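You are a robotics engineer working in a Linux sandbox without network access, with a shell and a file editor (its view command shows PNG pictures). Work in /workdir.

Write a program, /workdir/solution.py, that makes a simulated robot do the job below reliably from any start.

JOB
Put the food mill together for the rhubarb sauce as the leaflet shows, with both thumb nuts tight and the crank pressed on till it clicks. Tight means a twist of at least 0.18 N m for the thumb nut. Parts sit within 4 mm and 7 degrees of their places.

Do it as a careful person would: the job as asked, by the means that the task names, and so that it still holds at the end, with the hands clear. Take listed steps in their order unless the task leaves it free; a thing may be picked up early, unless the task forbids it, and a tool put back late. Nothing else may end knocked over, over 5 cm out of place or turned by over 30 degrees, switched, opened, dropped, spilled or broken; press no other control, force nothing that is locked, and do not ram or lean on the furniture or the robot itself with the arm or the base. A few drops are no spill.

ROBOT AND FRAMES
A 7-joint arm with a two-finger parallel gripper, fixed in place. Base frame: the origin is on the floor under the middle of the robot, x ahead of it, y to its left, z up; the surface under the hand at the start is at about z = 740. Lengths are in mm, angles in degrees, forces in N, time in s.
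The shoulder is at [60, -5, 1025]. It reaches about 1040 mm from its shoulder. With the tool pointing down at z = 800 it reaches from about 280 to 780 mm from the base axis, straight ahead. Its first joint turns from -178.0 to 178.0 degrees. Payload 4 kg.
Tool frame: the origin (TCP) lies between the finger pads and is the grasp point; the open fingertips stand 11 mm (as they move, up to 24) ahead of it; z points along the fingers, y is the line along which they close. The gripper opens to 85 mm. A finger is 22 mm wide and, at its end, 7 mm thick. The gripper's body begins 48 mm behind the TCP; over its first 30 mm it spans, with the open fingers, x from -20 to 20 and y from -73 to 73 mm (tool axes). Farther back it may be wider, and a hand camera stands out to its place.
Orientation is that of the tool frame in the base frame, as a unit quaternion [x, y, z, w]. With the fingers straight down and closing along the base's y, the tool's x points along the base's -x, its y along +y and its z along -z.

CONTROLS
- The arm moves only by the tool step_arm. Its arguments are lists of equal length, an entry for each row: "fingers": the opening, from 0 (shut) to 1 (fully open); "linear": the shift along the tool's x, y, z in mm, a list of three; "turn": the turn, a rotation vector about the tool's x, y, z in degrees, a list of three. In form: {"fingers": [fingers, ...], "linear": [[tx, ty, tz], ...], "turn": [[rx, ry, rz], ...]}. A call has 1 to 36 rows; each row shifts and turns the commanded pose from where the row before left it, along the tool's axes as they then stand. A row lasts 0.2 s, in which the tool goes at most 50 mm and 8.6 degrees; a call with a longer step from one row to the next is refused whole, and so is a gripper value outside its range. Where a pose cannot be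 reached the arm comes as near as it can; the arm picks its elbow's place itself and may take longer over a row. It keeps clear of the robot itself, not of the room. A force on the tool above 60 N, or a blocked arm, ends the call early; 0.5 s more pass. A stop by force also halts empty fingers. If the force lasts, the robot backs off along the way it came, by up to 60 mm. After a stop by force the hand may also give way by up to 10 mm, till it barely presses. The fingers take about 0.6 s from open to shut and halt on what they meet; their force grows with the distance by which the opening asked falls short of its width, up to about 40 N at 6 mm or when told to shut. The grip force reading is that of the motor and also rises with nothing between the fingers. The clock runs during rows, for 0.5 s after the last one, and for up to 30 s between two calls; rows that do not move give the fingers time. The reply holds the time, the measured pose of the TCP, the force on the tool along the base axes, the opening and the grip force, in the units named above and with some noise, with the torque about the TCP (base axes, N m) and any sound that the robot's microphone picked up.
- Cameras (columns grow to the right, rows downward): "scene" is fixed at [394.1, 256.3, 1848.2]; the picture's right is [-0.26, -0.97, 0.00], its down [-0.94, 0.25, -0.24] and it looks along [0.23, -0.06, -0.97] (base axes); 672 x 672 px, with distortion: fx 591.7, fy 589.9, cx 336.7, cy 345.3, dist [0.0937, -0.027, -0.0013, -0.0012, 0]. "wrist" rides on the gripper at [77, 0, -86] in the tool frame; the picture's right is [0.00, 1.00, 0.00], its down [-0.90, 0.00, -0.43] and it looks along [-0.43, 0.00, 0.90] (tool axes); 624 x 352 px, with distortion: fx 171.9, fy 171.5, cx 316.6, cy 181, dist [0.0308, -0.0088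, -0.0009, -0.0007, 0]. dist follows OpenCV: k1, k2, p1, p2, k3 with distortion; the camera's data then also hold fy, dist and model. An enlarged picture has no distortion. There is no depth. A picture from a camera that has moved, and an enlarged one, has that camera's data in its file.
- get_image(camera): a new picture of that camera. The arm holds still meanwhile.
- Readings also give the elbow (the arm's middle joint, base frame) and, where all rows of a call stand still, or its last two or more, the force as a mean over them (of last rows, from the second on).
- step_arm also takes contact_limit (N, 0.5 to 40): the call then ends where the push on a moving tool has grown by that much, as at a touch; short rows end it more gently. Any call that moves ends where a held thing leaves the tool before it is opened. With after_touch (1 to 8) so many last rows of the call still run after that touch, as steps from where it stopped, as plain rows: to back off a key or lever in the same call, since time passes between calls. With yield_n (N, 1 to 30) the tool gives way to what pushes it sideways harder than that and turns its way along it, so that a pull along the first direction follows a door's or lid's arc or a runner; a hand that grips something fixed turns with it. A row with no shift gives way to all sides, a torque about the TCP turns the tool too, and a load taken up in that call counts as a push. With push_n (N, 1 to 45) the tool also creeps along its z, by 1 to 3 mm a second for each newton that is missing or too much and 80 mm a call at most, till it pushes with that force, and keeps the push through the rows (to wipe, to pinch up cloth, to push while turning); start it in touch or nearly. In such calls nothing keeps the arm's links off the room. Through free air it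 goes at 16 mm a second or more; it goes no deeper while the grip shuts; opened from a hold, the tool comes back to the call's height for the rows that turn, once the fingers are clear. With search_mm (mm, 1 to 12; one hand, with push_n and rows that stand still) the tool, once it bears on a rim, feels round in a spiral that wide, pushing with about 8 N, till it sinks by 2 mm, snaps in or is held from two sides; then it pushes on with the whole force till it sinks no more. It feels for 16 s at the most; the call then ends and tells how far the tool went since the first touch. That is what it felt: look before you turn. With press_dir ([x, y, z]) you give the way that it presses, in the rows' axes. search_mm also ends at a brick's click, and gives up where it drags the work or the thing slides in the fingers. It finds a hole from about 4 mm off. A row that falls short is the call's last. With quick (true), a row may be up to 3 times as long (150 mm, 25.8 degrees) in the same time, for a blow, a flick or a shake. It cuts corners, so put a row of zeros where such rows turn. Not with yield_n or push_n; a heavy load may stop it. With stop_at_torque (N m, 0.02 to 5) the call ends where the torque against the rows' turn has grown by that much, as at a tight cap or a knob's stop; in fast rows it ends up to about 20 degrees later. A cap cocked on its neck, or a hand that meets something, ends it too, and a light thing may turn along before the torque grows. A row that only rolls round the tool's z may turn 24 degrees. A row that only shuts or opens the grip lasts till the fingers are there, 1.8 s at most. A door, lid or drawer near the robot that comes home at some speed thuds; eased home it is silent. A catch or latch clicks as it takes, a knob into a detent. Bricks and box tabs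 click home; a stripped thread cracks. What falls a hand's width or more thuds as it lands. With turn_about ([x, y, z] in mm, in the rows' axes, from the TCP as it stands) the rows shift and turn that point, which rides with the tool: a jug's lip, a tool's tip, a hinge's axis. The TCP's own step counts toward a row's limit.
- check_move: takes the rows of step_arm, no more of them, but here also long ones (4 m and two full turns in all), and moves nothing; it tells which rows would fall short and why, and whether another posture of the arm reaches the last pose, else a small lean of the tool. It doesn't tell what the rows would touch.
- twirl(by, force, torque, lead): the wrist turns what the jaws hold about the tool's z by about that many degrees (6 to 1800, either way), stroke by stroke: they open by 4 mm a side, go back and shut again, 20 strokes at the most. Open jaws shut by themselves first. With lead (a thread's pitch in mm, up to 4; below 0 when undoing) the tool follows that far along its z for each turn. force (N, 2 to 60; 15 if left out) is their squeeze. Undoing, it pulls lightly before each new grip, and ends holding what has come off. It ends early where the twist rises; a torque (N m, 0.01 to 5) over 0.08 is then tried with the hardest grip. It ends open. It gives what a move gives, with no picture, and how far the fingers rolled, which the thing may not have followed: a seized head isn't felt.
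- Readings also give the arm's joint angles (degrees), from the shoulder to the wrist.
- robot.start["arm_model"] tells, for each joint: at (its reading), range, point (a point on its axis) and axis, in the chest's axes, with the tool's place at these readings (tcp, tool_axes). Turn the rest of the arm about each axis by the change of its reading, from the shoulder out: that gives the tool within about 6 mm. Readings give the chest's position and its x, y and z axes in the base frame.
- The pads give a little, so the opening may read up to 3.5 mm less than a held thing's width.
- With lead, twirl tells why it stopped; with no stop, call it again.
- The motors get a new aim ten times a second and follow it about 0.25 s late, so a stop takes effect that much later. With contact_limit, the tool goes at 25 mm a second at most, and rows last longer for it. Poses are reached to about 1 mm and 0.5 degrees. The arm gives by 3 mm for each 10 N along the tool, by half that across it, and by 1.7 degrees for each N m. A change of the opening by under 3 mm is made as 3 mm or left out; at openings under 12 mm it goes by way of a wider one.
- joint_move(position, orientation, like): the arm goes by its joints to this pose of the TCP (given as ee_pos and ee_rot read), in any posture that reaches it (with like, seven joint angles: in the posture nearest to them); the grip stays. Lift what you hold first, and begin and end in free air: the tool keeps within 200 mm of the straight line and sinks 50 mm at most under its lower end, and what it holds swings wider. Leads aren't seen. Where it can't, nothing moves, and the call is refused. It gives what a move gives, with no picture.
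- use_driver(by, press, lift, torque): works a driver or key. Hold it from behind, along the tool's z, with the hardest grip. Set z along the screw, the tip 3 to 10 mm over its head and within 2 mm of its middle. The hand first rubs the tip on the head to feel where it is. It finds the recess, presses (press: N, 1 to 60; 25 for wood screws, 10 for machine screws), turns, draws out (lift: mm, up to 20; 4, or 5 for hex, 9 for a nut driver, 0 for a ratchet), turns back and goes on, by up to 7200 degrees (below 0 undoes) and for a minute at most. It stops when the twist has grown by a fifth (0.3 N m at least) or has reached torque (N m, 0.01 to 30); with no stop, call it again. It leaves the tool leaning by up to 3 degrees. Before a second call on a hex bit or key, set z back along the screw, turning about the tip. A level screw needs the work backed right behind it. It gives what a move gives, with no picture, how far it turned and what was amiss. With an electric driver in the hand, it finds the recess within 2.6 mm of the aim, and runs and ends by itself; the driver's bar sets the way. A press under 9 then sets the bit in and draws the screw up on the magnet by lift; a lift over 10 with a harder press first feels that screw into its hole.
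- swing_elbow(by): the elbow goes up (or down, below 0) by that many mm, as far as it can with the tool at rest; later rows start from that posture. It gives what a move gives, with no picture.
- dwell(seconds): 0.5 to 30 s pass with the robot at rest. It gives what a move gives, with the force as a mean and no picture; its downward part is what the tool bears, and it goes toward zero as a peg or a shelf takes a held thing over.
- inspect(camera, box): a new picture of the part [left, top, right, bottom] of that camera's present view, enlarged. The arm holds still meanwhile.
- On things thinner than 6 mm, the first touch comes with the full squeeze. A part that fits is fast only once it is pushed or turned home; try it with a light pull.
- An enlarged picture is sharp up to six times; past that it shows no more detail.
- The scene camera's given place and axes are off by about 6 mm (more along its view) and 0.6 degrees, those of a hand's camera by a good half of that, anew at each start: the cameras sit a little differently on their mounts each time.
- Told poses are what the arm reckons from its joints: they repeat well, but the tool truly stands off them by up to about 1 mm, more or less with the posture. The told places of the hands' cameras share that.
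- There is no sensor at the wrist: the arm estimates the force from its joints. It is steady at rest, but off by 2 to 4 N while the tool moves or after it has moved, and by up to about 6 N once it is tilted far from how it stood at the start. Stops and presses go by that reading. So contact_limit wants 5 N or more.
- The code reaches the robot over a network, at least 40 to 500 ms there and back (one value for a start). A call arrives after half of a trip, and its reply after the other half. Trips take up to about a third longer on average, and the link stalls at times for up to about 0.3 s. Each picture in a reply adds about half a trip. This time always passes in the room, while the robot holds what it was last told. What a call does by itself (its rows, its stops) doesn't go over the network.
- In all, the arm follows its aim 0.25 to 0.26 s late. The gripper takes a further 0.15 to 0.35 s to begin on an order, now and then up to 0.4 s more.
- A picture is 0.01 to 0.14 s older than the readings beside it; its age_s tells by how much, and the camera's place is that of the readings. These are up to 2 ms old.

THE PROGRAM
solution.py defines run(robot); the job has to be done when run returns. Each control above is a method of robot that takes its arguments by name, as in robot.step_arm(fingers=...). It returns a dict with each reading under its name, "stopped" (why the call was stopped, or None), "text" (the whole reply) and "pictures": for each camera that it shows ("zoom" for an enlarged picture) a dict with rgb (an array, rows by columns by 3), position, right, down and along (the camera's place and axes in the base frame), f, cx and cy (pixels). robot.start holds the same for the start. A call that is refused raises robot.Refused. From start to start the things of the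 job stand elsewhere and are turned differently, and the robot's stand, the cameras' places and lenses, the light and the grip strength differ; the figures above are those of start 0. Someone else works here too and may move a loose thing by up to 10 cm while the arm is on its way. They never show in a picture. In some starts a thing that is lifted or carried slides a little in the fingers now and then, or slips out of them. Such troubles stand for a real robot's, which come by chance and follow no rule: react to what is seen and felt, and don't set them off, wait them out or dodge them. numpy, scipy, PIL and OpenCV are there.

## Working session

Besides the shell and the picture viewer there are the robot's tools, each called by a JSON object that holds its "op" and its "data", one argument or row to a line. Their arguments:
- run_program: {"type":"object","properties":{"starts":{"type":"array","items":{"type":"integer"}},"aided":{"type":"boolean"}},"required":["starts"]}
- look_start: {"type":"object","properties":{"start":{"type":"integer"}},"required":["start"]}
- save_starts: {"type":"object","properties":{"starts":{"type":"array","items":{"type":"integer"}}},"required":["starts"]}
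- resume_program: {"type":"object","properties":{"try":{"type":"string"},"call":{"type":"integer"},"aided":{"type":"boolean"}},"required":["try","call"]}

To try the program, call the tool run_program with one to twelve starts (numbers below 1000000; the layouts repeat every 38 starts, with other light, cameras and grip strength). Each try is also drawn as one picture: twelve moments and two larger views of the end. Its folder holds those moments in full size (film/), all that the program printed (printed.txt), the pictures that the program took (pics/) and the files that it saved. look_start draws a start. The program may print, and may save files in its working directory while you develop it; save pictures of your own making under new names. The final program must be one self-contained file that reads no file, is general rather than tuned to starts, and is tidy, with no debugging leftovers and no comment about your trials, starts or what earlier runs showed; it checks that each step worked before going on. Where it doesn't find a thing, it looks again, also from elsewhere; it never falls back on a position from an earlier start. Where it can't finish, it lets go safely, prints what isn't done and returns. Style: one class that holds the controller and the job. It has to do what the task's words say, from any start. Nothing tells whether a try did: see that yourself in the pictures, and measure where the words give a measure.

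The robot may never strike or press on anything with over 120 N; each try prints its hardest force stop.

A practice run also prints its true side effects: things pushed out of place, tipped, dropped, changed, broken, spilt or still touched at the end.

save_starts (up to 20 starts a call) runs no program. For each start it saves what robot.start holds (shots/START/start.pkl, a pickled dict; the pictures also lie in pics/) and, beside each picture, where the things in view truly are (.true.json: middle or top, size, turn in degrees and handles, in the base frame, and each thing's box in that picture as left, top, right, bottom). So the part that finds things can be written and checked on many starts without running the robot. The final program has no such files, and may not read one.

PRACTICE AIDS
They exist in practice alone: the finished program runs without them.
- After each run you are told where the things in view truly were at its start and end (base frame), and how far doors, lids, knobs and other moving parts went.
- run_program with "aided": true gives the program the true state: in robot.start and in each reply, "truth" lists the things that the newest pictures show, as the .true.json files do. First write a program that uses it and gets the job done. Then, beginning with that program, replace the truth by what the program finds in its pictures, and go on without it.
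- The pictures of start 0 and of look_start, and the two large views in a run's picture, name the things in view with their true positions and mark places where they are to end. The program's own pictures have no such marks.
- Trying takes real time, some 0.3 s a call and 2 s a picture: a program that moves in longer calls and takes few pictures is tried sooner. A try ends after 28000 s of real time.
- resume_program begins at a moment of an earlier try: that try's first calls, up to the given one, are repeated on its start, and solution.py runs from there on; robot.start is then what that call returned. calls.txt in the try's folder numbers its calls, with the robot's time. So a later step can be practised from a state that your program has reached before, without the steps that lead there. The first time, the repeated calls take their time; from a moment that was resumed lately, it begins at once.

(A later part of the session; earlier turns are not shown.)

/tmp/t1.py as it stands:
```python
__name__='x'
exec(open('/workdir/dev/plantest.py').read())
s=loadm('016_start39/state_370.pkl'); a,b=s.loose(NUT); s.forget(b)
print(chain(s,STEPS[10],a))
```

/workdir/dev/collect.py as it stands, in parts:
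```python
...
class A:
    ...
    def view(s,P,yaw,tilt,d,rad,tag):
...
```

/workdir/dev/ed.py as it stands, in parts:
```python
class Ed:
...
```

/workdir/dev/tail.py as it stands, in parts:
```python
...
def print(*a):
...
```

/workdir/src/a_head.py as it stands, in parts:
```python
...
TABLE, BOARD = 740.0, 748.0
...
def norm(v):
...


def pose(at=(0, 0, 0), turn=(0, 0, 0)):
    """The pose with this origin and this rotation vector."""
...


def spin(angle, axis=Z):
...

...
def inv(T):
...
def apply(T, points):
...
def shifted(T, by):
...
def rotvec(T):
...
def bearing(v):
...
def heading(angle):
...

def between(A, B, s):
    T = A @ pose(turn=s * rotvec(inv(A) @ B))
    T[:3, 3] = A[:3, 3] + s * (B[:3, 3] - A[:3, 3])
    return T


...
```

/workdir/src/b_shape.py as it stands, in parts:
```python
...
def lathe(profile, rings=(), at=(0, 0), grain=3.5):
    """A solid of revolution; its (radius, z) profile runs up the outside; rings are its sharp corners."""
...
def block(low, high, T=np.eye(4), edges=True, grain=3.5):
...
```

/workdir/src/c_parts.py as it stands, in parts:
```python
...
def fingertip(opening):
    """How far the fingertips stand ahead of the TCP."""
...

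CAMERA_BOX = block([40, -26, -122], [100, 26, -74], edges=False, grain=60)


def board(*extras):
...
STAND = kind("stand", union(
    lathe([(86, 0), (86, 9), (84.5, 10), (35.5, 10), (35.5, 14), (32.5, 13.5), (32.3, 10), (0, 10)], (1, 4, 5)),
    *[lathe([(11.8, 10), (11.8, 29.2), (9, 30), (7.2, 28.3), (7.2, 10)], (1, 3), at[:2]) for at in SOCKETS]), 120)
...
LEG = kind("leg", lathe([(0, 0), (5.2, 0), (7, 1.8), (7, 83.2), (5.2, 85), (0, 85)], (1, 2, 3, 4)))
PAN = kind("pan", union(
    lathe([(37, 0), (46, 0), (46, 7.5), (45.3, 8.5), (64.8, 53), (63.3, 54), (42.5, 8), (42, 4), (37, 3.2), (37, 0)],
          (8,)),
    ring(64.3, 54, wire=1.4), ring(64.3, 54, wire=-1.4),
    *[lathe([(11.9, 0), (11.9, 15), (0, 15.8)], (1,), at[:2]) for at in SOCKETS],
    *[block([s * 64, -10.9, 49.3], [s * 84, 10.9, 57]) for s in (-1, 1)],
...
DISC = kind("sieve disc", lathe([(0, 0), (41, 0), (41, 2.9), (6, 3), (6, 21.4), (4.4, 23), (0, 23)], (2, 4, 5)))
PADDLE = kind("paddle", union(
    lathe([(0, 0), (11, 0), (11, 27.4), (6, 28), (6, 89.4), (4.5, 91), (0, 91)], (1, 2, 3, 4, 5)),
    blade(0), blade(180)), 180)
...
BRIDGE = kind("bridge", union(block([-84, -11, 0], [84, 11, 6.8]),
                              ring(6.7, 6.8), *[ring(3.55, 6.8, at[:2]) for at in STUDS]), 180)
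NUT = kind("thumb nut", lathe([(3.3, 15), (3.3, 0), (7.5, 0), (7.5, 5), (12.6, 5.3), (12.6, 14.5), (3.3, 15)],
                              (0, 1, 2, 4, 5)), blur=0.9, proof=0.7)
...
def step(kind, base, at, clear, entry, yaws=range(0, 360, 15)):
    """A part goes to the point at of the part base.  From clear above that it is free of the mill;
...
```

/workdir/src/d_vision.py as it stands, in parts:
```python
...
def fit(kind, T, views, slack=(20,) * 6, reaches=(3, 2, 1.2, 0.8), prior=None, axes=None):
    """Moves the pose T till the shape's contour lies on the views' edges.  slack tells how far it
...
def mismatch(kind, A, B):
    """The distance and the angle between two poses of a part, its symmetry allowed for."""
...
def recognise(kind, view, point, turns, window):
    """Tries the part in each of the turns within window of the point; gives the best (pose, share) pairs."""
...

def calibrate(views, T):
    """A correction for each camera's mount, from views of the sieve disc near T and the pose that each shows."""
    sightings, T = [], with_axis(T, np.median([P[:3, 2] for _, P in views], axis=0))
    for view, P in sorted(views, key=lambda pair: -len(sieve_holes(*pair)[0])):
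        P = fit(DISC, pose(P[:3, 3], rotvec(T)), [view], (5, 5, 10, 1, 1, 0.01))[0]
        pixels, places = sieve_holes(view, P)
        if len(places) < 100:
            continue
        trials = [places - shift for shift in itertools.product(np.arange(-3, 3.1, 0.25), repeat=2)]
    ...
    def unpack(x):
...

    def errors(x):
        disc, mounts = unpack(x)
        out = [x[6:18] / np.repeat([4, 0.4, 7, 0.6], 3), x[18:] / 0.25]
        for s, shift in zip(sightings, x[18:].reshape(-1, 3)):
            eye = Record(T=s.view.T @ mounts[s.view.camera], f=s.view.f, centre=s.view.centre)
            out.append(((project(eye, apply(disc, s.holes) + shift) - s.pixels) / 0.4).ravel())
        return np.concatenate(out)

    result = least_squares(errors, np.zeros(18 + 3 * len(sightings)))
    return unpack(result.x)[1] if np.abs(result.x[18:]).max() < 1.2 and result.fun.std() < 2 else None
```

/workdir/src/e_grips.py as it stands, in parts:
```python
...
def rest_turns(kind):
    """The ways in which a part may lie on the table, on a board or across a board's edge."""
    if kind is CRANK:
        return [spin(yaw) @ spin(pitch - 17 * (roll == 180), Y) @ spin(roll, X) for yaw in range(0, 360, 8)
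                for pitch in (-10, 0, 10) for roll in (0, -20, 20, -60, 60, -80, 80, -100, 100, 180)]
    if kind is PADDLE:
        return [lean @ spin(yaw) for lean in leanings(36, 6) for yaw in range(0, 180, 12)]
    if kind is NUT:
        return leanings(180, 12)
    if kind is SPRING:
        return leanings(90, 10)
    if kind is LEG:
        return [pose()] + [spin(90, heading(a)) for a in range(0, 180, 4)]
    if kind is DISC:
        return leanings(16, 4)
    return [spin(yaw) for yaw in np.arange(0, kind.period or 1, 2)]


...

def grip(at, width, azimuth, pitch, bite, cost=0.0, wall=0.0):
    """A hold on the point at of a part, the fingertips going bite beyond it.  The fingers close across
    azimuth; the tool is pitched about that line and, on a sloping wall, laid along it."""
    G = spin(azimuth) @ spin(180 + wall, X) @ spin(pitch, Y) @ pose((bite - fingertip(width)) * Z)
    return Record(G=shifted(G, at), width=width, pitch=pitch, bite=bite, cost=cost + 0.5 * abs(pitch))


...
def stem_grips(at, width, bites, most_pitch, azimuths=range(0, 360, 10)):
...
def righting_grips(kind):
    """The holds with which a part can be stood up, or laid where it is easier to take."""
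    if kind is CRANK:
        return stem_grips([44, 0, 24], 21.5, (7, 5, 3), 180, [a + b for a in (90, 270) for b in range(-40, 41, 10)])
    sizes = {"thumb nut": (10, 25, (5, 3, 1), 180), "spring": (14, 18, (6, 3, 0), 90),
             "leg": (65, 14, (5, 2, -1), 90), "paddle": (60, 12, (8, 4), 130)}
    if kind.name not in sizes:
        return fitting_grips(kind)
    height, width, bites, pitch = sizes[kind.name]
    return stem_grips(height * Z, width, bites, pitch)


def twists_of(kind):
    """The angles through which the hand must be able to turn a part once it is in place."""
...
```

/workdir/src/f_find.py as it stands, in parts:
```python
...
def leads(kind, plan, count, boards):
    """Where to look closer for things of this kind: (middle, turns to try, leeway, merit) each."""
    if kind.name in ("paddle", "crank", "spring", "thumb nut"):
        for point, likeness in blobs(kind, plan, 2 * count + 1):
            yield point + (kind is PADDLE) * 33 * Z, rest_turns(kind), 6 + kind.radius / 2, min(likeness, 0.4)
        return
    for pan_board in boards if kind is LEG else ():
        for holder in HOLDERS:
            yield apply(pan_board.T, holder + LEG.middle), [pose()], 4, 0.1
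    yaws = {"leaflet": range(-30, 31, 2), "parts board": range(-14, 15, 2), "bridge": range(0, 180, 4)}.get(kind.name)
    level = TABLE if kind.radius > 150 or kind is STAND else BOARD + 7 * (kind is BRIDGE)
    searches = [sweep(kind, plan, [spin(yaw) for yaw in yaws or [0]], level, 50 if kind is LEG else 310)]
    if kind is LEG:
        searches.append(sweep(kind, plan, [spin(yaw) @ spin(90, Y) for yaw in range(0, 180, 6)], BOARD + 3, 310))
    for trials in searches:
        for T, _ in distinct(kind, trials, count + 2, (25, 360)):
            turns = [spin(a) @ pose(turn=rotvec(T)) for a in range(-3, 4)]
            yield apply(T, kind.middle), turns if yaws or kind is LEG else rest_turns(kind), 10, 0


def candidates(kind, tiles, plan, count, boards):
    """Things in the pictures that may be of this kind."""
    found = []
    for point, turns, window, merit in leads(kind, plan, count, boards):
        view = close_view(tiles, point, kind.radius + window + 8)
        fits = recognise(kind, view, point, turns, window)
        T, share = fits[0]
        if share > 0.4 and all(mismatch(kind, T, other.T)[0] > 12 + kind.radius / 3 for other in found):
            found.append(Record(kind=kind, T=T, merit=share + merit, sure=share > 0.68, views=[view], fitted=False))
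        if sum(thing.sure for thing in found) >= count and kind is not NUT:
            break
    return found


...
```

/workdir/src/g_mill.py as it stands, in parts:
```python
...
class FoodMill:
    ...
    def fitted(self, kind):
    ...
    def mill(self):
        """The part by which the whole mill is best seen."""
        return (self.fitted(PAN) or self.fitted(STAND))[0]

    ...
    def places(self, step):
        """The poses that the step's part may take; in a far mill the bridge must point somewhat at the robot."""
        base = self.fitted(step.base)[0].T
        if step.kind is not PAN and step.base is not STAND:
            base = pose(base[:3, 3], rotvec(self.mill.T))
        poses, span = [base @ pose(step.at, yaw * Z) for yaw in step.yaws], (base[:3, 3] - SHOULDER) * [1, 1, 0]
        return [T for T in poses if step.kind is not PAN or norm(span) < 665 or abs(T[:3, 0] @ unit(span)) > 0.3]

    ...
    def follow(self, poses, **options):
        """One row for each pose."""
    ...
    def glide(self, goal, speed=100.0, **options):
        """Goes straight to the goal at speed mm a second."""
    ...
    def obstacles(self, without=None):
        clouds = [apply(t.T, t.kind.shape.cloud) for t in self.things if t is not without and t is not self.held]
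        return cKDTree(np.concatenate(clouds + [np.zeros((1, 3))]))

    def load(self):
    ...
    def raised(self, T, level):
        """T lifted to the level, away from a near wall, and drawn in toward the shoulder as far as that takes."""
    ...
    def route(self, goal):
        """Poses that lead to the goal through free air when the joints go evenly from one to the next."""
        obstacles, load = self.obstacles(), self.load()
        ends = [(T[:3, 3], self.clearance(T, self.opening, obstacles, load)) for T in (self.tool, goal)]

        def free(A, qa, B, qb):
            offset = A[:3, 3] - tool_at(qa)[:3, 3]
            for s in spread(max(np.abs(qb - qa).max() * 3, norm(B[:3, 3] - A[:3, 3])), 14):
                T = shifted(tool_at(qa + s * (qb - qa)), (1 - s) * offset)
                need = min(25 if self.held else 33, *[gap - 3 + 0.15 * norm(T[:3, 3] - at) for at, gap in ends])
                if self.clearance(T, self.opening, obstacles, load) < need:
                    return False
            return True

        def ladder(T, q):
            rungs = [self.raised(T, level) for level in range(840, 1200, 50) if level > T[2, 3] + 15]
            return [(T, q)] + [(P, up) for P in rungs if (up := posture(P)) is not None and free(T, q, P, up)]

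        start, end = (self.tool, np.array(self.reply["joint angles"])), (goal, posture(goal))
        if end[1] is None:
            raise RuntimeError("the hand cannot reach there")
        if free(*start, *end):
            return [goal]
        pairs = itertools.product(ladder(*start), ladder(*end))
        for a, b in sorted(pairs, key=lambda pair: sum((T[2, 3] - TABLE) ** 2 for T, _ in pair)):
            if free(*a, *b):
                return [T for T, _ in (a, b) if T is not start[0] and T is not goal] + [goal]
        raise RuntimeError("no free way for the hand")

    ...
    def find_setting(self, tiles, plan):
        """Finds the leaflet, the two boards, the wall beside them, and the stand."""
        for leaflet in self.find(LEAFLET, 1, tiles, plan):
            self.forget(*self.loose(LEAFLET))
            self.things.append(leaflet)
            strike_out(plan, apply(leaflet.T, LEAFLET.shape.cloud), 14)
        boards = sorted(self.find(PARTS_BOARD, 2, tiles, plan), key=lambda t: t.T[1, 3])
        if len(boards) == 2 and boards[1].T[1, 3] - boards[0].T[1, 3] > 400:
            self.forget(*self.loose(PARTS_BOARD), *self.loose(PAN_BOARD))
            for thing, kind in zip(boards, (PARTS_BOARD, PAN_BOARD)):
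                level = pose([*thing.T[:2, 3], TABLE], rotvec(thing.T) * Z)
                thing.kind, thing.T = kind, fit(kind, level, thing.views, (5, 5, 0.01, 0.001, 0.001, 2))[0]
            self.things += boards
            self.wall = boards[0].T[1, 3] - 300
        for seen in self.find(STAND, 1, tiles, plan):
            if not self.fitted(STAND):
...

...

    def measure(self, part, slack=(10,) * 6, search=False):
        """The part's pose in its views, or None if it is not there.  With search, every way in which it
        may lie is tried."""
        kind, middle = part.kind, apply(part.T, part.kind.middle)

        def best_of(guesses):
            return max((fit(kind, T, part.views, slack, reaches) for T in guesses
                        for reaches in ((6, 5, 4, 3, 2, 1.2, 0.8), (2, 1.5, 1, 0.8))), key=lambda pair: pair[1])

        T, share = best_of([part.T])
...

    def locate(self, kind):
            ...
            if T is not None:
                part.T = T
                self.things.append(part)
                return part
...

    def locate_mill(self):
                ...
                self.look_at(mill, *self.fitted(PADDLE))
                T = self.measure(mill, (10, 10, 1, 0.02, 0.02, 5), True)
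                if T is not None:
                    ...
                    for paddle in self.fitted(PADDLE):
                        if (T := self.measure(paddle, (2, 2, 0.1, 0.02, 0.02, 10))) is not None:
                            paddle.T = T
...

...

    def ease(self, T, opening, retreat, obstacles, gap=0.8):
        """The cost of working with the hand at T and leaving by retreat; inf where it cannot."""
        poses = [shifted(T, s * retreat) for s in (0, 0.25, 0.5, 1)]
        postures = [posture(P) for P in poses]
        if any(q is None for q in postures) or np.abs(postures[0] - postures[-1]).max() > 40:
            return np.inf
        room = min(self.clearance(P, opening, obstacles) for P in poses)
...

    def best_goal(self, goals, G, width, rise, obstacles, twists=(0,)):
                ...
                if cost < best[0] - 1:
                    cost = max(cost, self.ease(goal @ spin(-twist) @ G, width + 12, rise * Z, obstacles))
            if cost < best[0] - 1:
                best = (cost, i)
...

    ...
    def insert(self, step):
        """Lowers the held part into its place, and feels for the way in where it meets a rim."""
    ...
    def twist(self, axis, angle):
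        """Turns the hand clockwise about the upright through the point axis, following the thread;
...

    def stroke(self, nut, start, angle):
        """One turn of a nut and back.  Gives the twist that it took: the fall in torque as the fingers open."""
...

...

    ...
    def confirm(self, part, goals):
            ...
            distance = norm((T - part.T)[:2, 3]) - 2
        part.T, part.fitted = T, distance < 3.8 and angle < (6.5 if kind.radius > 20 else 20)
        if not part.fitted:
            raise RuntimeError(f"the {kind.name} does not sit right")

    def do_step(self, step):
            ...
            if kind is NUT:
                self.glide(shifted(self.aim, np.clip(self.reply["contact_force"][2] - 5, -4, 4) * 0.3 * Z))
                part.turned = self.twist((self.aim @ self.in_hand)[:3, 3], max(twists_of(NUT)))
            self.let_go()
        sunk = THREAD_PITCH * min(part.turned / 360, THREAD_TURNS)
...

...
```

```bash
cd /workdir && cat > /tmp/e1.py <<'E'
import sys; sys.path.insert(0,'/workdir/dev')
from ed import Ed
with Ed('src/a_head.py') as e:
    e('''def between(A, B, s):''','''def levelled(T, z):
    """T stood upright at the height z."""
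    return pose([*T[:2, 3], z], bearing(T[:3, 0]) * Z)


def between(A, B, s):''')
with Ed('src/d_vision.py') as e:
    e('''    def errors(x):
        disc, mounts = unpack(x)
        out = [x[6:18] / np.repeat([4, 0.4, 7, 0.6], 3), x[18:] / 0.25]
''','''    def underside(x):
        return apply(unpack(x)[0], DISC.shape.cloud)[:, 2].min()

    def errors(x, *levels):
        disc, mounts = unpack(x)
        out = [x[6:18] / np.repeat([4, 0.4, 7, 0.6], 3), x[18:] / 0.25, (underside(x) - np.array(levels)) / 0.5]
''')
    e('''    result = least_squares(errors, np.zeros(18 + 3 * len(sightings)))
''','''    rough = least_squares(errors, np.zeros(18 + 3 * len(sightings))).x
    result = least_squares(errors, rough, args=[level for level in (TABLE, BOARD) if abs(underside(rough) - level) < 3.5])
''')
with Ed('src/c_parts.py') as e:
    e('''CAMERA_BOX = block([40, -26, -122], [100, 26, -74], edges=False, grain=60)
''','''CAMERA_BOX = block([40, -26, -122], [100, 26, -74], edges=False, grain=60)
WIDE_BERTH = lathe([(45, TABLE), (45, TABLE + 100), (0, TABLE + 100)], grain=10).cloud
''')
with Ed('src/e_grips.py') as e:
    e('''def grip(at, width, azimuth, pitch, bite, cost=0.0, wall=0.0):''','''def grip(at, width, azimuth, pitch, bite, cost=0.0, wall=0.0, aside=0.0):''')
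    e('''pose((bite - fingertip(width)) * Z)''','''pose([aside, 0, bite - fingertip(width)])''')
    e('''    sizes = {"thumb nut": (10, 25, (5, 3, 1), 180), "spring": (14, 18, (6, 3, 0), 90),
             "leg": (65, 14, (5, 2, -1), 90), "paddle": (60, 12, (8, 4), 130)}
''','''    if kind is NUT:
        by_corner = [grip(10 * Z, 25, a, side * pitch, 0, 20, aside=-side * aside) for a in range(0, 360, 10)
                     for side in (1, -1) for pitch, aside in ((125, 7), (130, 6.4), (135, 5.8), (140, 5.2))]
        return stem_grips(10 * Z, 25, (5, 3, 1), 150) + by_corner
    sizes = {"spring": (14, 18, (6, 3, 0), 90), "leg": (65, 14, (5, 2, -1), 90), "paddle": (60, 12, (8, 4), 130)}
''')
with Ed('src/f_find.py') as e:
    e('''        fits = recognise(kind, view, point, turns, window)
        T, share = fits[0]
        if share > 0.4 and all(mismatch(kind, T, other.T)[0] > 12 + kind.radius / 3 for other in found):
            found.append(''','''        T, share = recognise(kind, view, point, turns, window)[0]
        rivals = [mismatch(kind, T, other.T)[0] < 12 + kind.radius / 3 for other in found]
        if share > 0.4 and all(other.merit < share + merit for other in itertools.compress(found, rivals)):
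            found = [other for other, rival in zip(found, rivals) if not rival]
            found.append(''')
    e('''[pose()], 4, 0.1''','''[pose()], 10, 0.1''')
with Ed('src/g_mill.py') as e:
    e('''(self.fitted(PAN) or self.fitted(STAND))[0]''','''(self.fitted(BRIDGE) or self.fitted(PAN) or self.fitted(STAND))[0]''')
    e('''        if step.kind is not PAN and step.base is not STAND:
            base = pose(base[:3, 3], rotvec(self.mill.T))''','''        if step.base is not STAND:
            base = pose(base[:3, 3], rotvec(self.fitted(PAN)[0].T))''')
    e('''        clouds = [apply(t.T, t.kind.shape.cloud) for t in self.things if t is not without and t is not self.held]
''','''        """Points all over the things; a tall part that was only faintly seen is given a wide berth."""
        things = [t for t in self.things if t is not without and t is not self.held]
        clouds = [apply(t.T, t.kind.shape.cloud) for t in things]
        clouds += [WIDE_BERTH + apply(t.T, t.kind.middle) * [1, 1, 0] for t in things
                   if (t.kind is LEG or t.kind is PADDLE) and not t.sure]
''')
    e('''need = min(25 if self.held else 33, *[gap - 3 + 0.15 * norm(T[:3, 3] - at) for at, gap in ends])''',
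      '''need = min(margin, *[gap - 3 + margin / 200 * norm(T[:3, 3] - at) for at, gap in ends])''')
    e('''            rungs = [self.raised(T, level) for level in range(840, 1200, 50) if level > T[2, 3] + 15]
''','''            rungs = [self.raised(T, level) for level in range(840, 1200, 50) if level > T[2, 3] + 15]
            rungs.append(self.raised(pose([520, 60, 1100], rotvec(T)), 1110))
''')
    e('''        if free(*start, *end):
            return [goal]
        pairs = itertools.product(ladder(*start), ladder(*end))
        for a, b in sorted(pairs, key=lambda pair: sum((T[2, 3] - TABLE) ** 2 for T, _ in pair)):
            if free(*a, *b):
                return [T for T, _ in (a, b) if T is not start[0] and T is not goal] + [goal]
''','''        for margin in (25 if self.held else 33, 15, 8):
            if free(*start, *end):
                return [goal]
            pairs = itertools.product(ladder(*start), ladder(*end))
            for a, b in sorted(pairs, key=lambda pair: sum((T[2, 3] - TABLE) ** 2 for T, _ in pair)):
                if free(*a, *b):
                    return [T for T, _ in (a, b) if T is not start[0] and T is not goal] + [goal]
''')
    e('''                level = pose([*thing.T[:2, 3], TABLE], rotvec(thing.T) * Z)
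                thing.kind, thing.T = kind, fit(kind, level, thing.views, (5, 5, 0.01, 0.001, 0.001, 2))[0]
''','''                thing.kind, thing.T = kind, fit(kind, levelled(thing.T, TABLE), thing.views,
                                                (20, 20, 0.01, 0.001, 0.001, 2), (25, 15, 10, 5, 3, 2, 1.2))[0]
''')
    e('''    def measure(self, part, slack=(10,) * 6, search=False):
        """The part's pose in its views, or None if it is not there.  With search, every way in which it
        may lie is tried."""
        kind, middle = part.kind, apply(part.T, part.kind.middle)

        def best_of(guesses):
            return max((fit(kind, T, part.views, slack, reaches) for T in guesses
                        for reaches in ((6, 5, 4, 3, 2, 1.2, 0.8), (2, 1.5, 1, 0.8))), key=lambda pair: pair[1])
''','''    def measure(self, part, search=False, level=False):
        """The part's pose in its views, or None if it is not there.  With search, every way in which it
        may lie is tried; with level, it is known to stand upright at its old height."""
        kind, middle = part.kind, apply(part.T, part.kind.middle)
        slack = (10, 10, 1 if kind is STAND else 0.02, 0.02, 0.02, 10) if level else (10,) * 6

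        def best_of(guesses):
            return max((fit(kind, levelled(T, part.T[2, 3]) if level else T, part.views, slack, reaches)
                        for T in guesses for reaches in ((6, 5, 4, 3, 2, 1.2, 0.8), (2, 1.5, 1, 0.8))),
                       key=lambda pair: pair[1])
''')
    e('''                part.T = T
                self.things.append(part)''','''                part.T, part.sure = T, True
                self.things.append(part)''')
    e('''self.measure(mill, (10, 10, 1, 0.02, 0.02, 5), True)''','''self.measure(mill, search=True, level=True)''')
    e('''self.measure(paddle, (2, 2, 0.1, 0.02, 0.02, 10))''','''self.measure(paddle, level=True)''')
    e('''    def ease(self, T, opening, retreat, obstacles, gap=0.8):
        """The cost of working with the hand at T and leaving by retreat; inf where it cannot."""''',
      '''    def ease(self, T, opening, retreat, obstacles, gap=0.8, roll=0):
        """The cost of working with the hand at T, rolling on by roll and leaving by retreat; inf where it cannot."""''')
    e('''np.abs(postures[0] - postures[-1]).max() > 40:
''','''np.ptp(postures, axis=0).max() > 40 or postures[0][6] - roll < -165:
''')
    e('''                    cost = max(cost, self.ease(goal @ spin(-twist) @ G, width + 12, rise * Z, obstacles))
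''','''                    cost = max(cost, self.ease(goal @ spin(-twist) @ G, width + 12, rise * Z, obstacles,
                                               roll=1.3 * (max(twists) - twist)))
''')
    e('''        part.T, part.fitted = T, distance < 3.8 and angle < (6.5 if kind.radius > 20 else 20)
        if not part.fitted:
''','''        part.fitted = distance < 3.8 and angle < (6.5 if kind.radius > 20 else 20)
        if kind is not BRIDGE or not part.fitted:
            part.T = T
        if not part.fitted:
''')
    e('''                self.glide(shifted(self.aim, np.clip(self.reply["contact_force"][2] - 5, -4, 4) * 0.3 * Z))
                part.turned = self.twist((self.aim @ self.in_hand)[:3, 3], max(twists_of(NUT)))
''','''                self.start_thread(part)
''')
    e('''    def stroke(self, nut, start, angle):''','''    def start_thread(self, nut):
        """Circles the held nut on the stud's tip under a light push, so that it is sure to catch, and turns it on."""
        seat = shifted(self.aim, np.clip(self.reply["contact_force"][2] - 5, -4, 4) * 0.3 * Z)
        self.follow([seat] + [shifted(seat, 1.2 * heading(a)) for a in range(0, 400, 30)] + [seat] * 2)
        nut.turned = self.twist((seat @ self.in_hand)[:3, 3], max(twists_of(NUT)))

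    def stroke(self, nut, start, angle):''')
E
python /tmp/e1.py && ./build.sh && python /tmp/t1.py; cat > /tmp/t4.py <<'E'
exec(open('/workdir/dev/lib.py').read())
for r in sorted(glob.glob('runs/017_start*')):
    f=sorted(glob.glob(r+'/v/*_cal.pkl'))[-1]; views,T=pickle.load(open(f,'rb'))
    c=calibrate([(unpack(v),P) for v,P in views],T)
    old=[l for l in open(r+'/log.txt') if l.startswith('@ cal')][-1][:75]
    print(r[-2:],c and np.r_[c['wrist'][:3,3],rotvec(c['wrist'])],old)
E
python /tmp/t4.py
```

```text
['pitch 135 bite 0 lean 45 -> t90 [652. -59.] 34s', 'pitch -50 bite 3 lean 40 -> t0 [542. 508.] 46s', 'FIT pitch 0 bite 6 lean 0 1s']
38 [-2.61  1.9   1.53 -0.43  0.18 -0.31] @ cal {'wrist': array([-2.59,  2.01,  1.27, -0.43,  0.18, -0.3 ]), 'scene':
39 None @ cal None

40 [ 2.82 -1.39 -3.61 -0.27 -0.08  0.05] @ cal {'wrist': array([ 2.81, -1.42, -3.53, -0.27, -0.08,  0.05]), 'scene':
41 [-2.62  0.42  4.48 -0.21 -0.19 -0.14] @ cal {'wrist': array([-2.6 ,  0.31,  4.73, -0.21, -0.19, -0.14]), 'scene':
43 [-0.87  1.02 -1.2   0.16 -0.02 -0.34] @ cal {'wrist': array([-0.87,  0.98, -1.11,  0.16, -0.02, -0.34]), 'scene':
44 [ 4.81  2.88 -9.84  0.02 -0.16 -0.14] @ cal {'wrist': array([ 4.8 ,  2.81, -9.69,  0.02, -0.16, -0.15]), 'scene':
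45 [-4.51  0.77 -4.59 -0.1  -0.03  0.04] @ cal {'wrist': array([-4.53,  0.46, -3.9 , -0.1 , -0.03,  0.03]), 'scene':
46 [ 0.35  1.89 -1.73 -0.3  -0.08  0.05] @ cal {'wrist': array([ 0.34,  1.69, -1.3 , -0.31, -0.07,  0.04]), 'scene':
47 [ 1.69  5.69 -4.37 -0.01 -0.13  0.31] @ cal {'wrist': array([ 1.69,  5.68, -4.35, -0.01, -0.13,  0.31]), 'scene':
48 [ 0.7   3.97  2.35  0.03  0.13 -0.24] @ cal {'wrist': array([ 0.7 ,  3.98,  2.34,  0.03,  0.13, -0.24]), 'scene':
```

```bash
cd /workdir && cat > /tmp/t4.py <<'E'
exec(open('/workdir/dev/lib.py').read())
src=open('src/d_vision.py').read(); src=src[src.index('def calibrate'):]
src=src.replace("    rough = least","    return errors,underside,sightings\n    rough = least"); exec(src)
for r in sorted(glob.glob('runs/017_start*')):
    if r.endswith('39'): continue
    f=sorted(glob.glob(r+'/v/*_cal.pkl'))[-1]; views,T=pickle.load(open(f,'rb'))
    errors,under,S=calibrate([(unpack(v),P) for v,P in views],T)
    n=18+3*len(S); a=least_squares(errors,np.zeros(n)); f0=[s.view.f for s in S]
    def e2(x):
        for s,f in zip(S,f0): s.view.f=f*(1+x[-1]/100*(s.view.camera=='wrist'))
        return errors(x[:-1])
    b=least_squares(e2,np.r_[a.x,0]); cov=np.linalg.inv(a.jac.T@a.jac)
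    print(r[-2:],len(S),f'z {under(a.x):.1f} sz {cov[2,2]**.5:.2f} cost {a.cost:.0f} shifts {np.abs(a.x[18:]).max():.2f} | f {b.x[-1]:.2f}% z {under(b.x[:-1]):.1f} cost {b.cost:.0f} shifts {np.abs(b.x[18:-1]).max():.2f}')
E
python /tmp/t4.py; grep -h "measure sieve\|measure stand" runs/017_start45/log.txt | sed -n '1p;8,9p' | cut -c1-150
```

```text
38 7 z 748.6 sz 0.49 cost 233 shifts 0.47 | f 0.14% z 748.6 cost 232 shifts 0.47
40 7 z 747.8 sz 0.50 cost 221 shifts 0.17 | f 0.19% z 747.8 cost 221 shifts 0.18
41 6 z 747.5 sz 0.58 cost 208 shifts 0.24 | f 0.16% z 747.5 cost 207 shifts 0.26
43 7 z 747.8 sz 0.42 cost 201 shifts 0.31 | f 0.10% z 747.8 cost 201 shifts 0.33
44 6 z 747.6 sz 0.44 cost 211 shifts 0.15 | f 0.13% z 747.6 cost 210 shifts 0.15
45 7 z 746.1 sz 0.42 cost 263 shifts 0.60 | f 0.12% z 746.1 cost 263 shifts 0.60
46 7 z 747.2 sz 0.63 cost 218 shifts 0.25 | f 0.12% z 747.2 cost 218 shifts 0.29
47 7 z 747.9 sz 0.42 cost 231 shifts 0.31 | f 0.18% z 747.9 cost 230 shifts 0.31
48 6 z 748.0 sz 0.53 cost 209 shifts 0.14 | f 0.36% z 748.0 cost 207 shifts 0.15
@80 measure stand share 0.89 at [526.3 145.5 752.7] tilt 0.3 yaw 28.7 moved [1. 0.]  err [ 0.3 -0.5 -2.3] ttilt 0 tyaw 29
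@322 measure sieve disc share 0.91 at [526.7 145.5 839.5] tilt 0.2 yaw 172.7 moved [1.2 0.2]  err [ 0.7 -0.5 -0.5] ttilt 0 tyaw -64
```

{"op": "run_program", "data": {
  "starts": [38,39,40,43,44,45,46,47,48,49],
  "aided": true
}}

```text
start 38: the program ran to its end; ended at 2411 s after 1259 calls; force stops 0; side effects: none; picture: runs/018_start38/film.png
truly, at the start (base frame, mm): mill stand middle [734.0, 162.0, 755.0], turned -92.0 degrees; mill leg middle [526.0, 347.0, 790.0], turned 84.0 degrees; mill leg middle [576.0, 342.0, 790.0], turned 84.0 degrees; mill leg middle [626.0, 337.0, 790.0], turned 84.0 degrees; sauce bowl middle [517.0, 523.0, 771.0], turned 29.0 degrees; mill pan middle [759.0, 547.0, 784.0], turned 53.0 degrees; sieve disc middle [690.0, -50.0, 759.0], turned 91.0 degrees; mill paddle middle [554.0, -12.0, 793.0], turned 118.0 degrees; mill spring middle [608.0, -191.0, 759.0], turned 10.0 degrees; mill bridge middle [780.0, -118.0, 759.0], turned -89.0 degrees; thumb nut middle [604.0, -243.0, 756.0], turned -78.0 degrees; thumb nut middle [744.0, -269.0, 752.0], turned 175.0 degrees; mill crank middle [532.0, -276.0, 757.0], turned -179.0 degrees; mill parts board middle [660.0, -120.0, 750.0], turned -89.0 degrees
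truly, at the end (base frame, mm): mill stand middle [734.0, 162.0, 755.0], turned -92.0 degrees; mill leg middle [697.0, 102.0, 794.0], turned -158.0 degrees; mill leg middle [804.0, 160.0, 794.0], turned -15.0 degrees; mill leg middle [701.0, 223.0, 794.0], turned -165.0 degrees; sauce bowl middle [734.0, 162.0, 775.0], turned -104.0 degrees; mill pan middle [635.0, 19.0, 784.0], turned 116.0 degrees; sieve disc middle [643.0, 22.0, 763.0], turned -103.0 degrees; mill paddle middle [643.0, 25.0, 800.0], turned -57.0 degrees; mill spring middle [643.0, 25.0, 794.0], turned -157.0 degrees; mill bridge middle [642.0, 24.0, 809.0], turned 116.0 degrees; thumb nut middle [610.0, 92.0, 813.0], turned 147.0 degrees; thumb nut middle [675.0, -40.0, 832.0], turned -21.0 degrees; mill crank middle [532.0, -276.0, 757.0], turned -179.0 degrees
665 Setback: no free way for the hand
803 Setback: the mill is not to be seen on its stand
912 Setback: the mill is not to be seen on its stand
1021 Setback: the mill is not to be seen on its stand
1130 Setback: the mill is not to be seen on its stand
1239 Setback: the mill is not to be seen on its stand
1259 Not done: thumb nut, crank

start 39: the program ran to its end; ended at 1539 s after 874 calls; force stops 0; side effects: none; picture: runs/018_start39/film.png
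truly, at the start (base frame, mm): mill stand middle [624.0, 215.0, 755.0], turned 95.0 degrees; mill leg middle [544.0, 389.0, 790.0], turned 95.0 degrees; mill leg middle [594.0, 393.0, 790.0], turned 95.0 degrees; mill leg middle [644.0, 398.0, 790.0], turned 95.0 degrees; sauce bowl middle [524.0, 546.0, 771.0], turned 170.0 degrees; mill pan middle [713.0, 589.0, 784.0], turned 11.0 degrees; sieve disc middle [681.0, -218.0, 758.0], turned -178.0 degrees; mill paddle middle [515.0, 61.0, 793.0], turned 0.0 degrees; mill spring middle [569.0, -201.0, 759.0], turned -95.0 degrees; mill bridge middle [770.0, -70.0, 759.0], turned -90.0 degrees; thumb nut middle [610.0, -193.0, 756.0], turned -108.0 degrees; thumb nut middle [585.0, -141.0, 756.0], turned -119.0 degrees; mill crank middle [484.0, -101.0, 756.0], turned 89.0 degrees
truly, at the end (base frame, mm): mill stand middle [624.0, 215.0, 755.0], turned 95.0 degrees; mill leg middle [555.0, 208.0, 794.0], turned 5.0 degrees; mill leg middle [654.0, 278.0, 794.0], turned -76.0 degrees; sauce bowl middle [624.0, 215.0, 775.0], turned 78.0 degrees; mill pan middle [616.0, 214.0, 861.0], turned 95.0 degrees; sieve disc middle [625.0, 214.0, 840.0], turned 100.0 degrees; mill paddle middle [625.0, 214.0, 878.0], turned 95.0 degrees; mill spring middle [626.0, 213.0, 871.0], turned -178.0 degrees; mill bridge middle [625.0, 214.0, 886.0], turned -85.0 degrees; thumb nut middle [618.0, 288.0, 897.0], turned -120.0 degrees; thumb nut middle [631.0, 141.0, 897.0], turned -136.0 degrees; mill crank middle [623.0, 236.0, 928.0], turned 96.0 degrees
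329 Setback: stopped in row 4: the held thing left the tool; the commanded pose is now the mea
499 Setback: stopped in row 13: the held thing left the tool; the commanded pose is now the me
874 The food mill is put together.

start 40: the program ran to its end; ended at 1558 s after 901 calls; force stops 0; side effects: none; picture: runs/018_start40/film.png
truly, at the start (base frame, mm): mill stand middle [692.0, 153.0, 755.0], turned -166.0 degrees; mill leg middle [543.0, 373.0, 790.0], turned 86.0 degrees; mill leg middle [592.0, 370.0, 790.0], turned 86.0 degrees; mill leg middle [642.0, 367.0, 790.0], turned 86.0 degrees; sauce bowl middle [531.0, 518.0, 771.0], turned -89.0 degrees; mill pan middle [709.0, 544.0, 784.0], turned -157.0 degrees; sieve disc middle [680.0, -50.0, 759.0], turned 90.0 degrees; mill paddle middle [531.0, -23.0, 793.0], turned -13.0 degrees; mill spring middle [467.0, -125.0, 749.0], turned -99.0 degrees; mill bridge middle [770.0, -120.0, 759.0], turned -90.0 degrees; thumb nut middle [538.0, -268.0, 748.0], turned 121.0 degrees; thumb nut middle [562.0, -189.0, 756.0], turned -13.0 degrees; mill crank middle [672.0, -231.0, 760.0], turned -107.0 degrees
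truly, at the end (base frame, mm): mill stand middle [692.0, 153.0, 755.0], turned -166.0 degrees; mill leg middle [710.0, 85.0, 794.0], turned -20.0 degrees; mill leg middle [625.0, 172.0, 794.0], turned -4.0 degrees; mill leg middle [742.0, 202.0, 794.0], turned 64.0 degrees; sauce bowl middle [692.0, 153.0, 775.0], turned 148.0 degrees; mill pan middle [695.0, 145.0, 861.0], turned -166.0 degrees; sieve disc middle [693.0, 153.0, 840.0], turned 14.0 degrees; mill paddle middle [693.0, 153.0, 877.0], turned 16.0 degrees; mill spring middle [693.0, 154.0, 871.0], turned 158.0 degrees; mill bridge middle [692.0, 152.0, 886.0], turned 15.0 degrees; thumb nut middle [764.0, 171.0, 897.0], turned 77.0 degrees; thumb nut middle [621.0, 135.0, 897.0], turned -47.0 degrees; mill crank middle [714.0, 158.0, 928.0], turned 14.0 degrees
371 Setback: the spring is no longer where it was
901 The food mill is put together.

start 43: the program ran to its end; ended at 1899 s after 989 calls; force stops 0; side effects: none; picture: runs/018_start43/film.png
truly, at the start (base frame, mm): mill stand middle [546.0, 133.0, 755.0], turned -9.0 degrees; mill leg middle [458.0, 318.0, 790.0], turned 98.0 degrees; mill leg middle [508.0, 325.0, 790.0], turned 98.0 degrees; mill leg middle [557.0, 331.0, 790.0], turned 98.0 degrees; sauce bowl middle [427.0, 454.0, 771.0], turned 117.0 degrees; mill pan middle [660.0, 540.0, 784.0], turned -144.0 degrees; sieve disc middle [552.0, -35.0, 759.0], turned 168.0 degrees; mill paddle middle [385.0, -70.0, 788.0], turned 17.0 degrees; mill spring middle [413.0, -205.0, 759.0], turned -41.0 degrees; mill bridge middle [684.0, -121.0, 759.0], turned -89.0 degrees; thumb nut middle [534.0, -267.0, 751.0], turned -120.0 degrees; thumb nut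 middle [591.0, -113.0, 756.0], turned -68.0 degrees; mill crank middle [611.0, -275.0, 751.0], turned 17.0 degrees; mill parts board middle [564.0, -124.0, 750.0], turned -89.0 degrees
truly, at the end (base frame, mm): mill stand middle [546.0, 133.0, 755.0], turned -9.0 degrees; mill leg middle [557.0, 202.0, 794.0], turned 21.0 degrees; mill leg middle [481.0, 108.0, 795.0], turned -8.0 degrees; sauce bowl middle [547.0, 133.0, 775.0], turned -72.0 degrees; mill pan middle [554.0, 128.0, 861.0], turned -129.0 degrees; sieve disc middle [548.0, 133.0, 840.0], turned 124.0 degrees; mill paddle middle [548.0, 133.0, 877.0], turned 50.0 degrees; mill spring middle [549.0, 133.0, 871.0], turned -88.0 degrees; mill bridge middle [547.0, 133.0, 886.0], turned -129.0 degrees; thumb nut middle [593.0, 191.0, 897.0], turned -46.0 degrees; thumb nut middle [501.0, 76.0, 897.0], turned -78.0 degrees; mill crank middle [562.0, 150.0, 928.0], turned 50.0 degrees
87 Setback: the bowl is no longer where it was
634 Setback: the arm did not get there
811 Setback: the crank is no longer where it was
832 Setback: the crank is no longer where it was
853 Setback: the crank is no longer where it was
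874 Setback: the crank is no longer where it was
895 Setback: the crank is no longer where it was
988 The food mill is put together.

start 44: the program ran to its end; ended at 619 s after 297 calls; force stops 0; side effects: none; picture: runs/018_start44/film.png
truly, at the start (base frame, mm): mill stand middle [583.0, 104.0, 755.0], turned -97.0 degrees; mill leg middle [481.0, 275.0, 790.0], turned 94.0 degrees; mill leg middle [531.0, 279.0, 790.0], turned 94.0 degrees; mill leg middle [581.0, 283.0, 790.0], turned 94.0 degrees; sauce bowl middle [436.0, 408.0, 771.0], turned 41.0 degrees; mill pan middle [678.0, 378.0, 784.0], turned 100.0 degrees; sieve disc middle [594.0, -60.0, 759.0], turned 163.0 degrees; mill paddle middle [543.0, -268.0, 793.0], turned 95.0 degrees; mill spring middle [464.0, -109.0, 759.0], turned 62.0 degrees; mill bridge middle [720.0, -170.0, 759.0], turned -90.0 degrees; thumb nut middle [458.0, -292.0, 755.0], turned 66.0 degrees; thumb nut middle [620.0, -318.0, 748.0], turned -65.0 degrees; mill crank middle [604.0, -186.0, 760.0], turned -148.0 degrees; mill pan board middle [583.0, 383.0, 751.0], turned -86.0 degrees
truly, at the end (base frame, mm): mill stand middle [583.0, 104.0, 755.0], turned -97.0 degrees; mill leg middle [481.0, 275.0, 790.0], turned 94.0 degrees; mill leg middle [531.0, 279.0, 790.0], turned 94.0 degrees; mill leg middle [581.0, 283.0, 790.0], turned 94.0 degrees; sauce bowl middle [436.0, 408.0, 771.0], turned 41.0 degrees; mill pan middle [678.0, 378.0, 784.0], turned 100.0 degrees; sieve disc middle [594.0, -60.0, 759.0], turned 163.0 degrees; mill paddle middle [543.0, -268.0, 793.0], turned 95.0 degrees; mill spring middle [464.0, -109.0, 759.0], turned 62.0 degrees; mill bridge middle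 [720.0, -170.0, 759.0], turned -90.0 degrees; thumb nut middle [458.0, -292.0, 755.0], turned 66.0 degrees; thumb nut middle [620.0, -318.0, 748.0], turned -65.0 degrees; mill crank middle [604.0, -186.0, 760.0], turned -148.0 degrees
45 Setback: the views of the sieve disc do not agree
94 Setback: the views of the sieve disc do not agree
143 Setback: the views of the sieve disc do not agree
192 Setback: the views of the sieve disc do not agree
241 Setback: the views of the sieve disc do not agree
290 Setback: the views of the sieve disc do not agree
297 Not done: bowl, leg, leg, leg, pan, sieve disc, paddle, spring, bridge, thumb nut, thumb n

start 45: the program ran to its end; ended at 1394 s after 736 calls; force stops 0; side effects: none; picture: runs/018_start45/film.png
truly, at the start (base frame, mm): mill stand middle [526.0, 146.0, 755.0], turned 29.0 degrees; mill leg middle [489.0, 330.0, 790.0], turned 87.0 degrees; mill leg middle [539.0, 327.0, 790.0], turned 87.0 degrees; mill leg middle [589.0, 324.0, 790.0], turned 87.0 degrees; sauce bowl middle [505.0, 497.0, 771.0], turned -112.0 degrees; mill pan middle [695.0, 492.0, 784.0], turned 120.0 degrees; sieve disc middle [526.0, -245.0, 759.0], turned 32.0 degrees; mill paddle middle [483.0, -31.0, 794.0], turned -95.0 degrees; mill spring middle [551.0, -161.0, 759.0], turned 85.0 degrees; mill bridge middle [720.0, -120.0, 759.0], turned -90.0 degrees; thumb nut middle [448.0, -116.0, 755.0], turned -17.0 degrees; thumb nut middle [631.0, -164.0, 756.0], turned 87.0 degrees; mill crank middle [743.0, 18.0, 755.0], turned 136.0 degrees; mill parts board middle [600.0, -120.0, 750.0], turned -90.0 degrees
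truly, at the end (base frame, mm): mill stand middle [526.0, 146.0, 755.0], turned 29.0 degrees; mill leg middle [492.0, 208.0, 794.0], turned -159.0 degrees; mill leg middle [489.0, 86.0, 794.0], turned -155.0 degrees; sauce bowl middle [527.0, 146.0, 775.0], turned -41.0 degrees; mill pan middle [521.0, 139.0, 861.0], turned 149.0 degrees; sieve disc middle [526.0, 145.0, 840.0], turned -64.0 degrees; mill paddle middle [527.0, 145.0, 878.0], turned 149.0 degrees; mill bridge middle [526.0, 146.0, 886.0], turned 149.0 degrees; thumb nut middle [462.0, 185.0, 897.0], turned 117.0 degrees; thumb nut middle [814.0, 143.0, 752.0], turned 176.0 degrees; mill crank middle [743.0, 18.0, 755.0], turned 136.0 degrees
625 Setback: the thumb nut is not to be seen in its place
661 Setback: no way to take hold of the thumb nut
677 Setback: no way to take hold of the thumb nut
694 Setback: no way to take hold of the thumb nut
711 Setback: no way to take hold of the thumb nut
728 Setback: no way to take hold of the thumb nut
736 Not done: thumb nut, crank

start 46: the program ran to its end; ended at 1606 s after 863 calls; force stops 0; side effects: none; picture: runs/018_start46/film.png
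truly, at the start (base frame, mm): mill stand middle [714.0, 97.0, 755.0], turned -163.0 degrees; mill leg middle [534.0, 273.0, 790.0], turned 89.0 degrees; mill leg middle [584.0, 273.0, 790.0], turned 89.0 degrees; mill leg middle [634.0, 272.0, 790.0], turned 89.0 degrees; sauce bowl middle [540.0, 362.0, 771.0], turned 67.0 degrees; mill pan middle [754.0, 448.0, 784.0], turned 155.0 degrees; sieve disc middle [680.0, -100.0, 759.0], turned 90.0 degrees; mill paddle middle [542.0, -81.0, 793.0], turned -171.0 degrees; mill spring middle [713.0, -183.0, 759.0], turned -80.0 degrees; mill bridge middle [770.0, -170.0, 759.0], turned -90.0 degrees; thumb nut middle [722.0, -301.0, 756.0], turned 88.0 degrees; thumb nut middle [650.0, -314.0, 749.0], turned 35.0 degrees; mill crank middle [631.0, -194.0, 760.0], turned 38.0 degrees; mill parts board middle [650.0, -170.0, 750.0], turned -90.0 degrees
truly, at the end (base frame, mm): mill stand middle [714.0, 97.0, 755.0], turned -163.0 degrees; mill leg middle [645.0, 112.0, 794.0], turned -13.0 degrees; mill leg middle [735.0, 30.0, 794.0], turned -16.0 degrees; mill leg middle [761.0, 148.0, 794.0], turned 59.0 degrees; sauce bowl middle [714.0, 97.0, 775.0], turned -82.0 degrees; mill pan middle [705.0, 98.0, 861.0], turned 77.0 degrees; sieve disc middle [714.0, 97.0, 840.0], turned -11.0 degrees; mill paddle middle [714.0, 98.0, 878.0], turned -103.0 degrees; mill spring middle [715.0, 98.0, 871.0], turned 139.0 degrees; mill bridge middle [714.0, 97.0, 886.0], turned -102.0 degrees; thumb nut middle [697.0, 24.0, 897.0], turned 133.0 degrees; thumb nut middle [730.0, 169.0, 897.0], turned -5.0 degrees; mill crank middle [719.0, 120.0, 928.0], turned 78.0 degrees
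284 Setback: the sieve disc is not in the fingers
863 The food mill is put together.

start 47: the program ran to its end; ended at 1943 s after 988 calls; force stops 0; side effects: none; picture: runs/018_start47/film.png
truly, at the start (base frame, mm): mill stand middle [516.0, 94.0, 755.0], turned 83.0 degrees; mill leg middle [408.0, 306.0, 790.0], turned 96.0 degrees; mill leg middle [458.0, 311.0, 790.0], turned 96.0 degrees; mill leg middle [508.0, 317.0, 790.0], turned 96.0 degrees; sauce bowl middle [377.0, 490.0, 771.0], turned 79.0 degrees; mill pan middle [597.0, 441.0, 784.0], turned -167.0 degrees; sieve disc middle [533.0, -195.0, 759.0], turned 104.0 degrees; mill paddle middle [363.0, -89.0, 793.0], turned 94.0 degrees; mill spring middle [340.0, -295.0, 749.0], turned -89.0 degrees; mill bridge middle [636.0, -189.0, 759.0], turned -89.0 degrees; thumb nut middle [354.0, -211.0, 751.0], turned -33.0 degrees; thumb nut middle [419.0, -230.0, 756.0], turned 155.0 degrees; mill crank middle [568.0, -302.0, 759.0], turned 139.0 degrees; mill pan board middle [507.0, 417.0, 751.0], turned -84.0 degrees
truly, at the end (base frame, mm): mill stand middle [516.0, 94.0, 755.0], turned 83.0 degrees; mill leg middle [447.0, 103.0, 794.0], turned 1.0 degrees; mill leg middle [558.0, 150.0, 794.0], turned -3.0 degrees; sauce bowl middle [515.0, 95.0, 775.0], turned -52.0 degrees; mill pan middle [520.0, 87.0, 861.0], turned -158.0 degrees; sieve disc middle [515.0, 94.0, 840.0], turned 40.0 degrees; mill paddle middle [516.0, 94.0, 877.0], turned 23.0 degrees; mill spring middle [516.0, 93.0, 871.0], turned 130.0 degrees; mill bridge middle [516.0, 94.0, 886.0], turned -157.0 degrees; thumb nut middle [448.0, 66.0, 897.0], turned -123.0 degrees; thumb nut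 middle [585.0, 123.0, 897.0], turned 37.0 degrees; mill crank middle [536.0, 102.0, 928.0], turned 23.0 degrees
253 Setback: stopped in row 4: the held thing left the tool; the commanded pose is now the mea
820 Setback: stopped in row 5: the held thing left the tool; the commanded pose is now the mea
873 Setback: stopped in row 5: the held thing left the tool; the commanded pose is now the mea
988 The food mill is put together.

start 48: the program ran to its end; ended at 1723 s after 868 calls; force stops 0; side effects: none; picture: runs/018_start48/film.png
truly, at the start (base frame, mm): mill stand middle [703.0, 201.0, 755.0], turned -75.0 degrees; mill leg middle [540.0, 406.0, 790.0], turned 89.0 degrees; mill leg middle [590.0, 405.0, 790.0], turned 89.0 degrees; mill leg middle [640.0, 404.0, 790.0], turned 89.0 degrees; sauce bowl middle [502.0, 553.0, 771.0], turned -60.0 degrees; mill pan middle [734.0, 525.0, 784.0], turned 78.0 degrees; sieve disc middle [640.0, -65.0, 759.0], turned 177.0 degrees; mill paddle middle [507.0, 4.0, 793.0], turned -156.0 degrees; mill spring middle [645.0, -187.0, 759.0], turned 94.0 degrees; mill bridge middle [775.0, -68.0, 759.0], turned -89.0 degrees; thumb nut middle [669.0, 49.0, 755.0], turned -52.0 degrees; thumb nut middle [581.0, -200.0, 756.0], turned -133.0 degrees; mill crank middle [593.0, 23.0, 760.0], turned -93.0 degrees; mill parts board middle [655.0, -72.0, 750.0], turned -89.0 degrees
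truly, at the end (base frame, mm): mill stand middle [703.0, 201.0, 755.0], turned -75.0 degrees; mill leg middle [654.0, 251.0, 794.0], turned -137.0 degrees; mill leg middle [685.0, 133.0, 794.0], turned 15.0 degrees; sauce bowl middle [704.0, 201.0, 775.0], turned -115.0 degrees; mill pan middle [698.0, 207.0, 861.0], turned 45.0 degrees; sieve disc middle [705.0, 200.0, 840.0], turned 91.0 degrees; mill paddle middle [705.0, 201.0, 878.0], turned -134.0 degrees; mill spring middle [706.0, 200.0, 871.0], turned -24.0 degrees; mill bridge middle [704.0, 200.0, 886.0], turned 45.0 degrees; thumb nut middle [651.0, 149.0, 897.0], turned -93.0 degrees; thumb nut middle [756.0, 253.0, 897.0], turned 15.0 degrees; mill crank middle [721.0, 216.0, 928.0], turned 45.0 degrees
217 Setback: the leg is not in the fingers
868 The food mill is put together.

start 49: the program ran to its end; ended at 1342 s after 750 calls; force stops 0; side effects: none; picture: runs/018_start49/film.png
truly, at the start (base frame, mm): mill stand middle [499.0, 194.0, 755.0], turned -89.0 degrees; mill leg middle [406.0, 407.0, 790.0], turned 96.0 degrees; mill leg middle [455.0, 412.0, 790.0], turned 96.0 degrees; mill leg middle [505.0, 417.0, 790.0], turned 96.0 degrees; sauce bowl middle [364.0, 571.0, 771.0], turned -169.0 degrees; mill pan middle [566.0, 545.0, 784.0], turned 4.0 degrees; sieve disc middle [537.0, -186.0, 759.0], turned 29.0 degrees; mill paddle middle [360.0, 0.0, 793.0], turned 18.0 degrees; mill spring middle [455.0, -201.0, 759.0], turned 127.0 degrees; mill bridge middle [620.0, -70.0, 759.0], turned -90.0 degrees; thumb nut middle [516.0, 75.0, 749.0], turned 169.0 degrees; thumb nut middle [481.0, 5.0, 756.0], turned -177.0 degrees; mill crank middle [346.0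, -168.0, 755.0], turned -32.0 degrees; mill pan board middle [506.0, 518.0, 751.0], turned -84.0 degrees; food mill leaflet middle [817.0, 228.0, 873.0], turned -83.0 degrees
truly, at the end (base frame, mm): mill stand middle [499.0, 194.0, 755.0], turned -89.0 degrees; mill leg middle [570.0, 196.0, 794.0], turned -144.0 degrees; mill leg middle [465.0, 133.0, 794.0], turned -135.0 degrees; mill leg middle [463.0, 254.0, 794.0], turned -146.0 degrees; sauce bowl middle [500.0, 194.0, 775.0], turned 52.0 degrees; mill pan middle [495.0, 201.0, 861.0], turned 31.0 degrees; sieve disc middle [500.0, 195.0, 840.0], turned 147.0 degrees; mill paddle middle [500.0, 196.0, 877.0], turned 35.0 degrees; mill spring middle [500.0, 197.0, 871.0], turned -111.0 degrees; mill bridge middle [500.0, 195.0, 886.0], turned -149.0 degrees; thumb nut middle [516.0, 75.0, 749.0], turned 169.0 degrees; thumb nut middle [563.0, 232.0, 897.0], turned -89.0 degrees; mill crank middle [346.0, -168.0, 755.0], turned -32.0 degrees
458 Setback: the fingers met something on their way to the thumb nut
625 Setback: the fingers met something on their way to the thumb nut
649 Setback: the fingers met something on their way to the thumb nut
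673 Setback: the fingers met something on their way to the thumb nut
697 Setback: the fingers met something on their way to the thumb nut
721 Setback: the fingers met something on their way to the thumb nut
744 Setback: the fingers met something on their way to the thumb nut
750 Not done: thumb nut, crank
```

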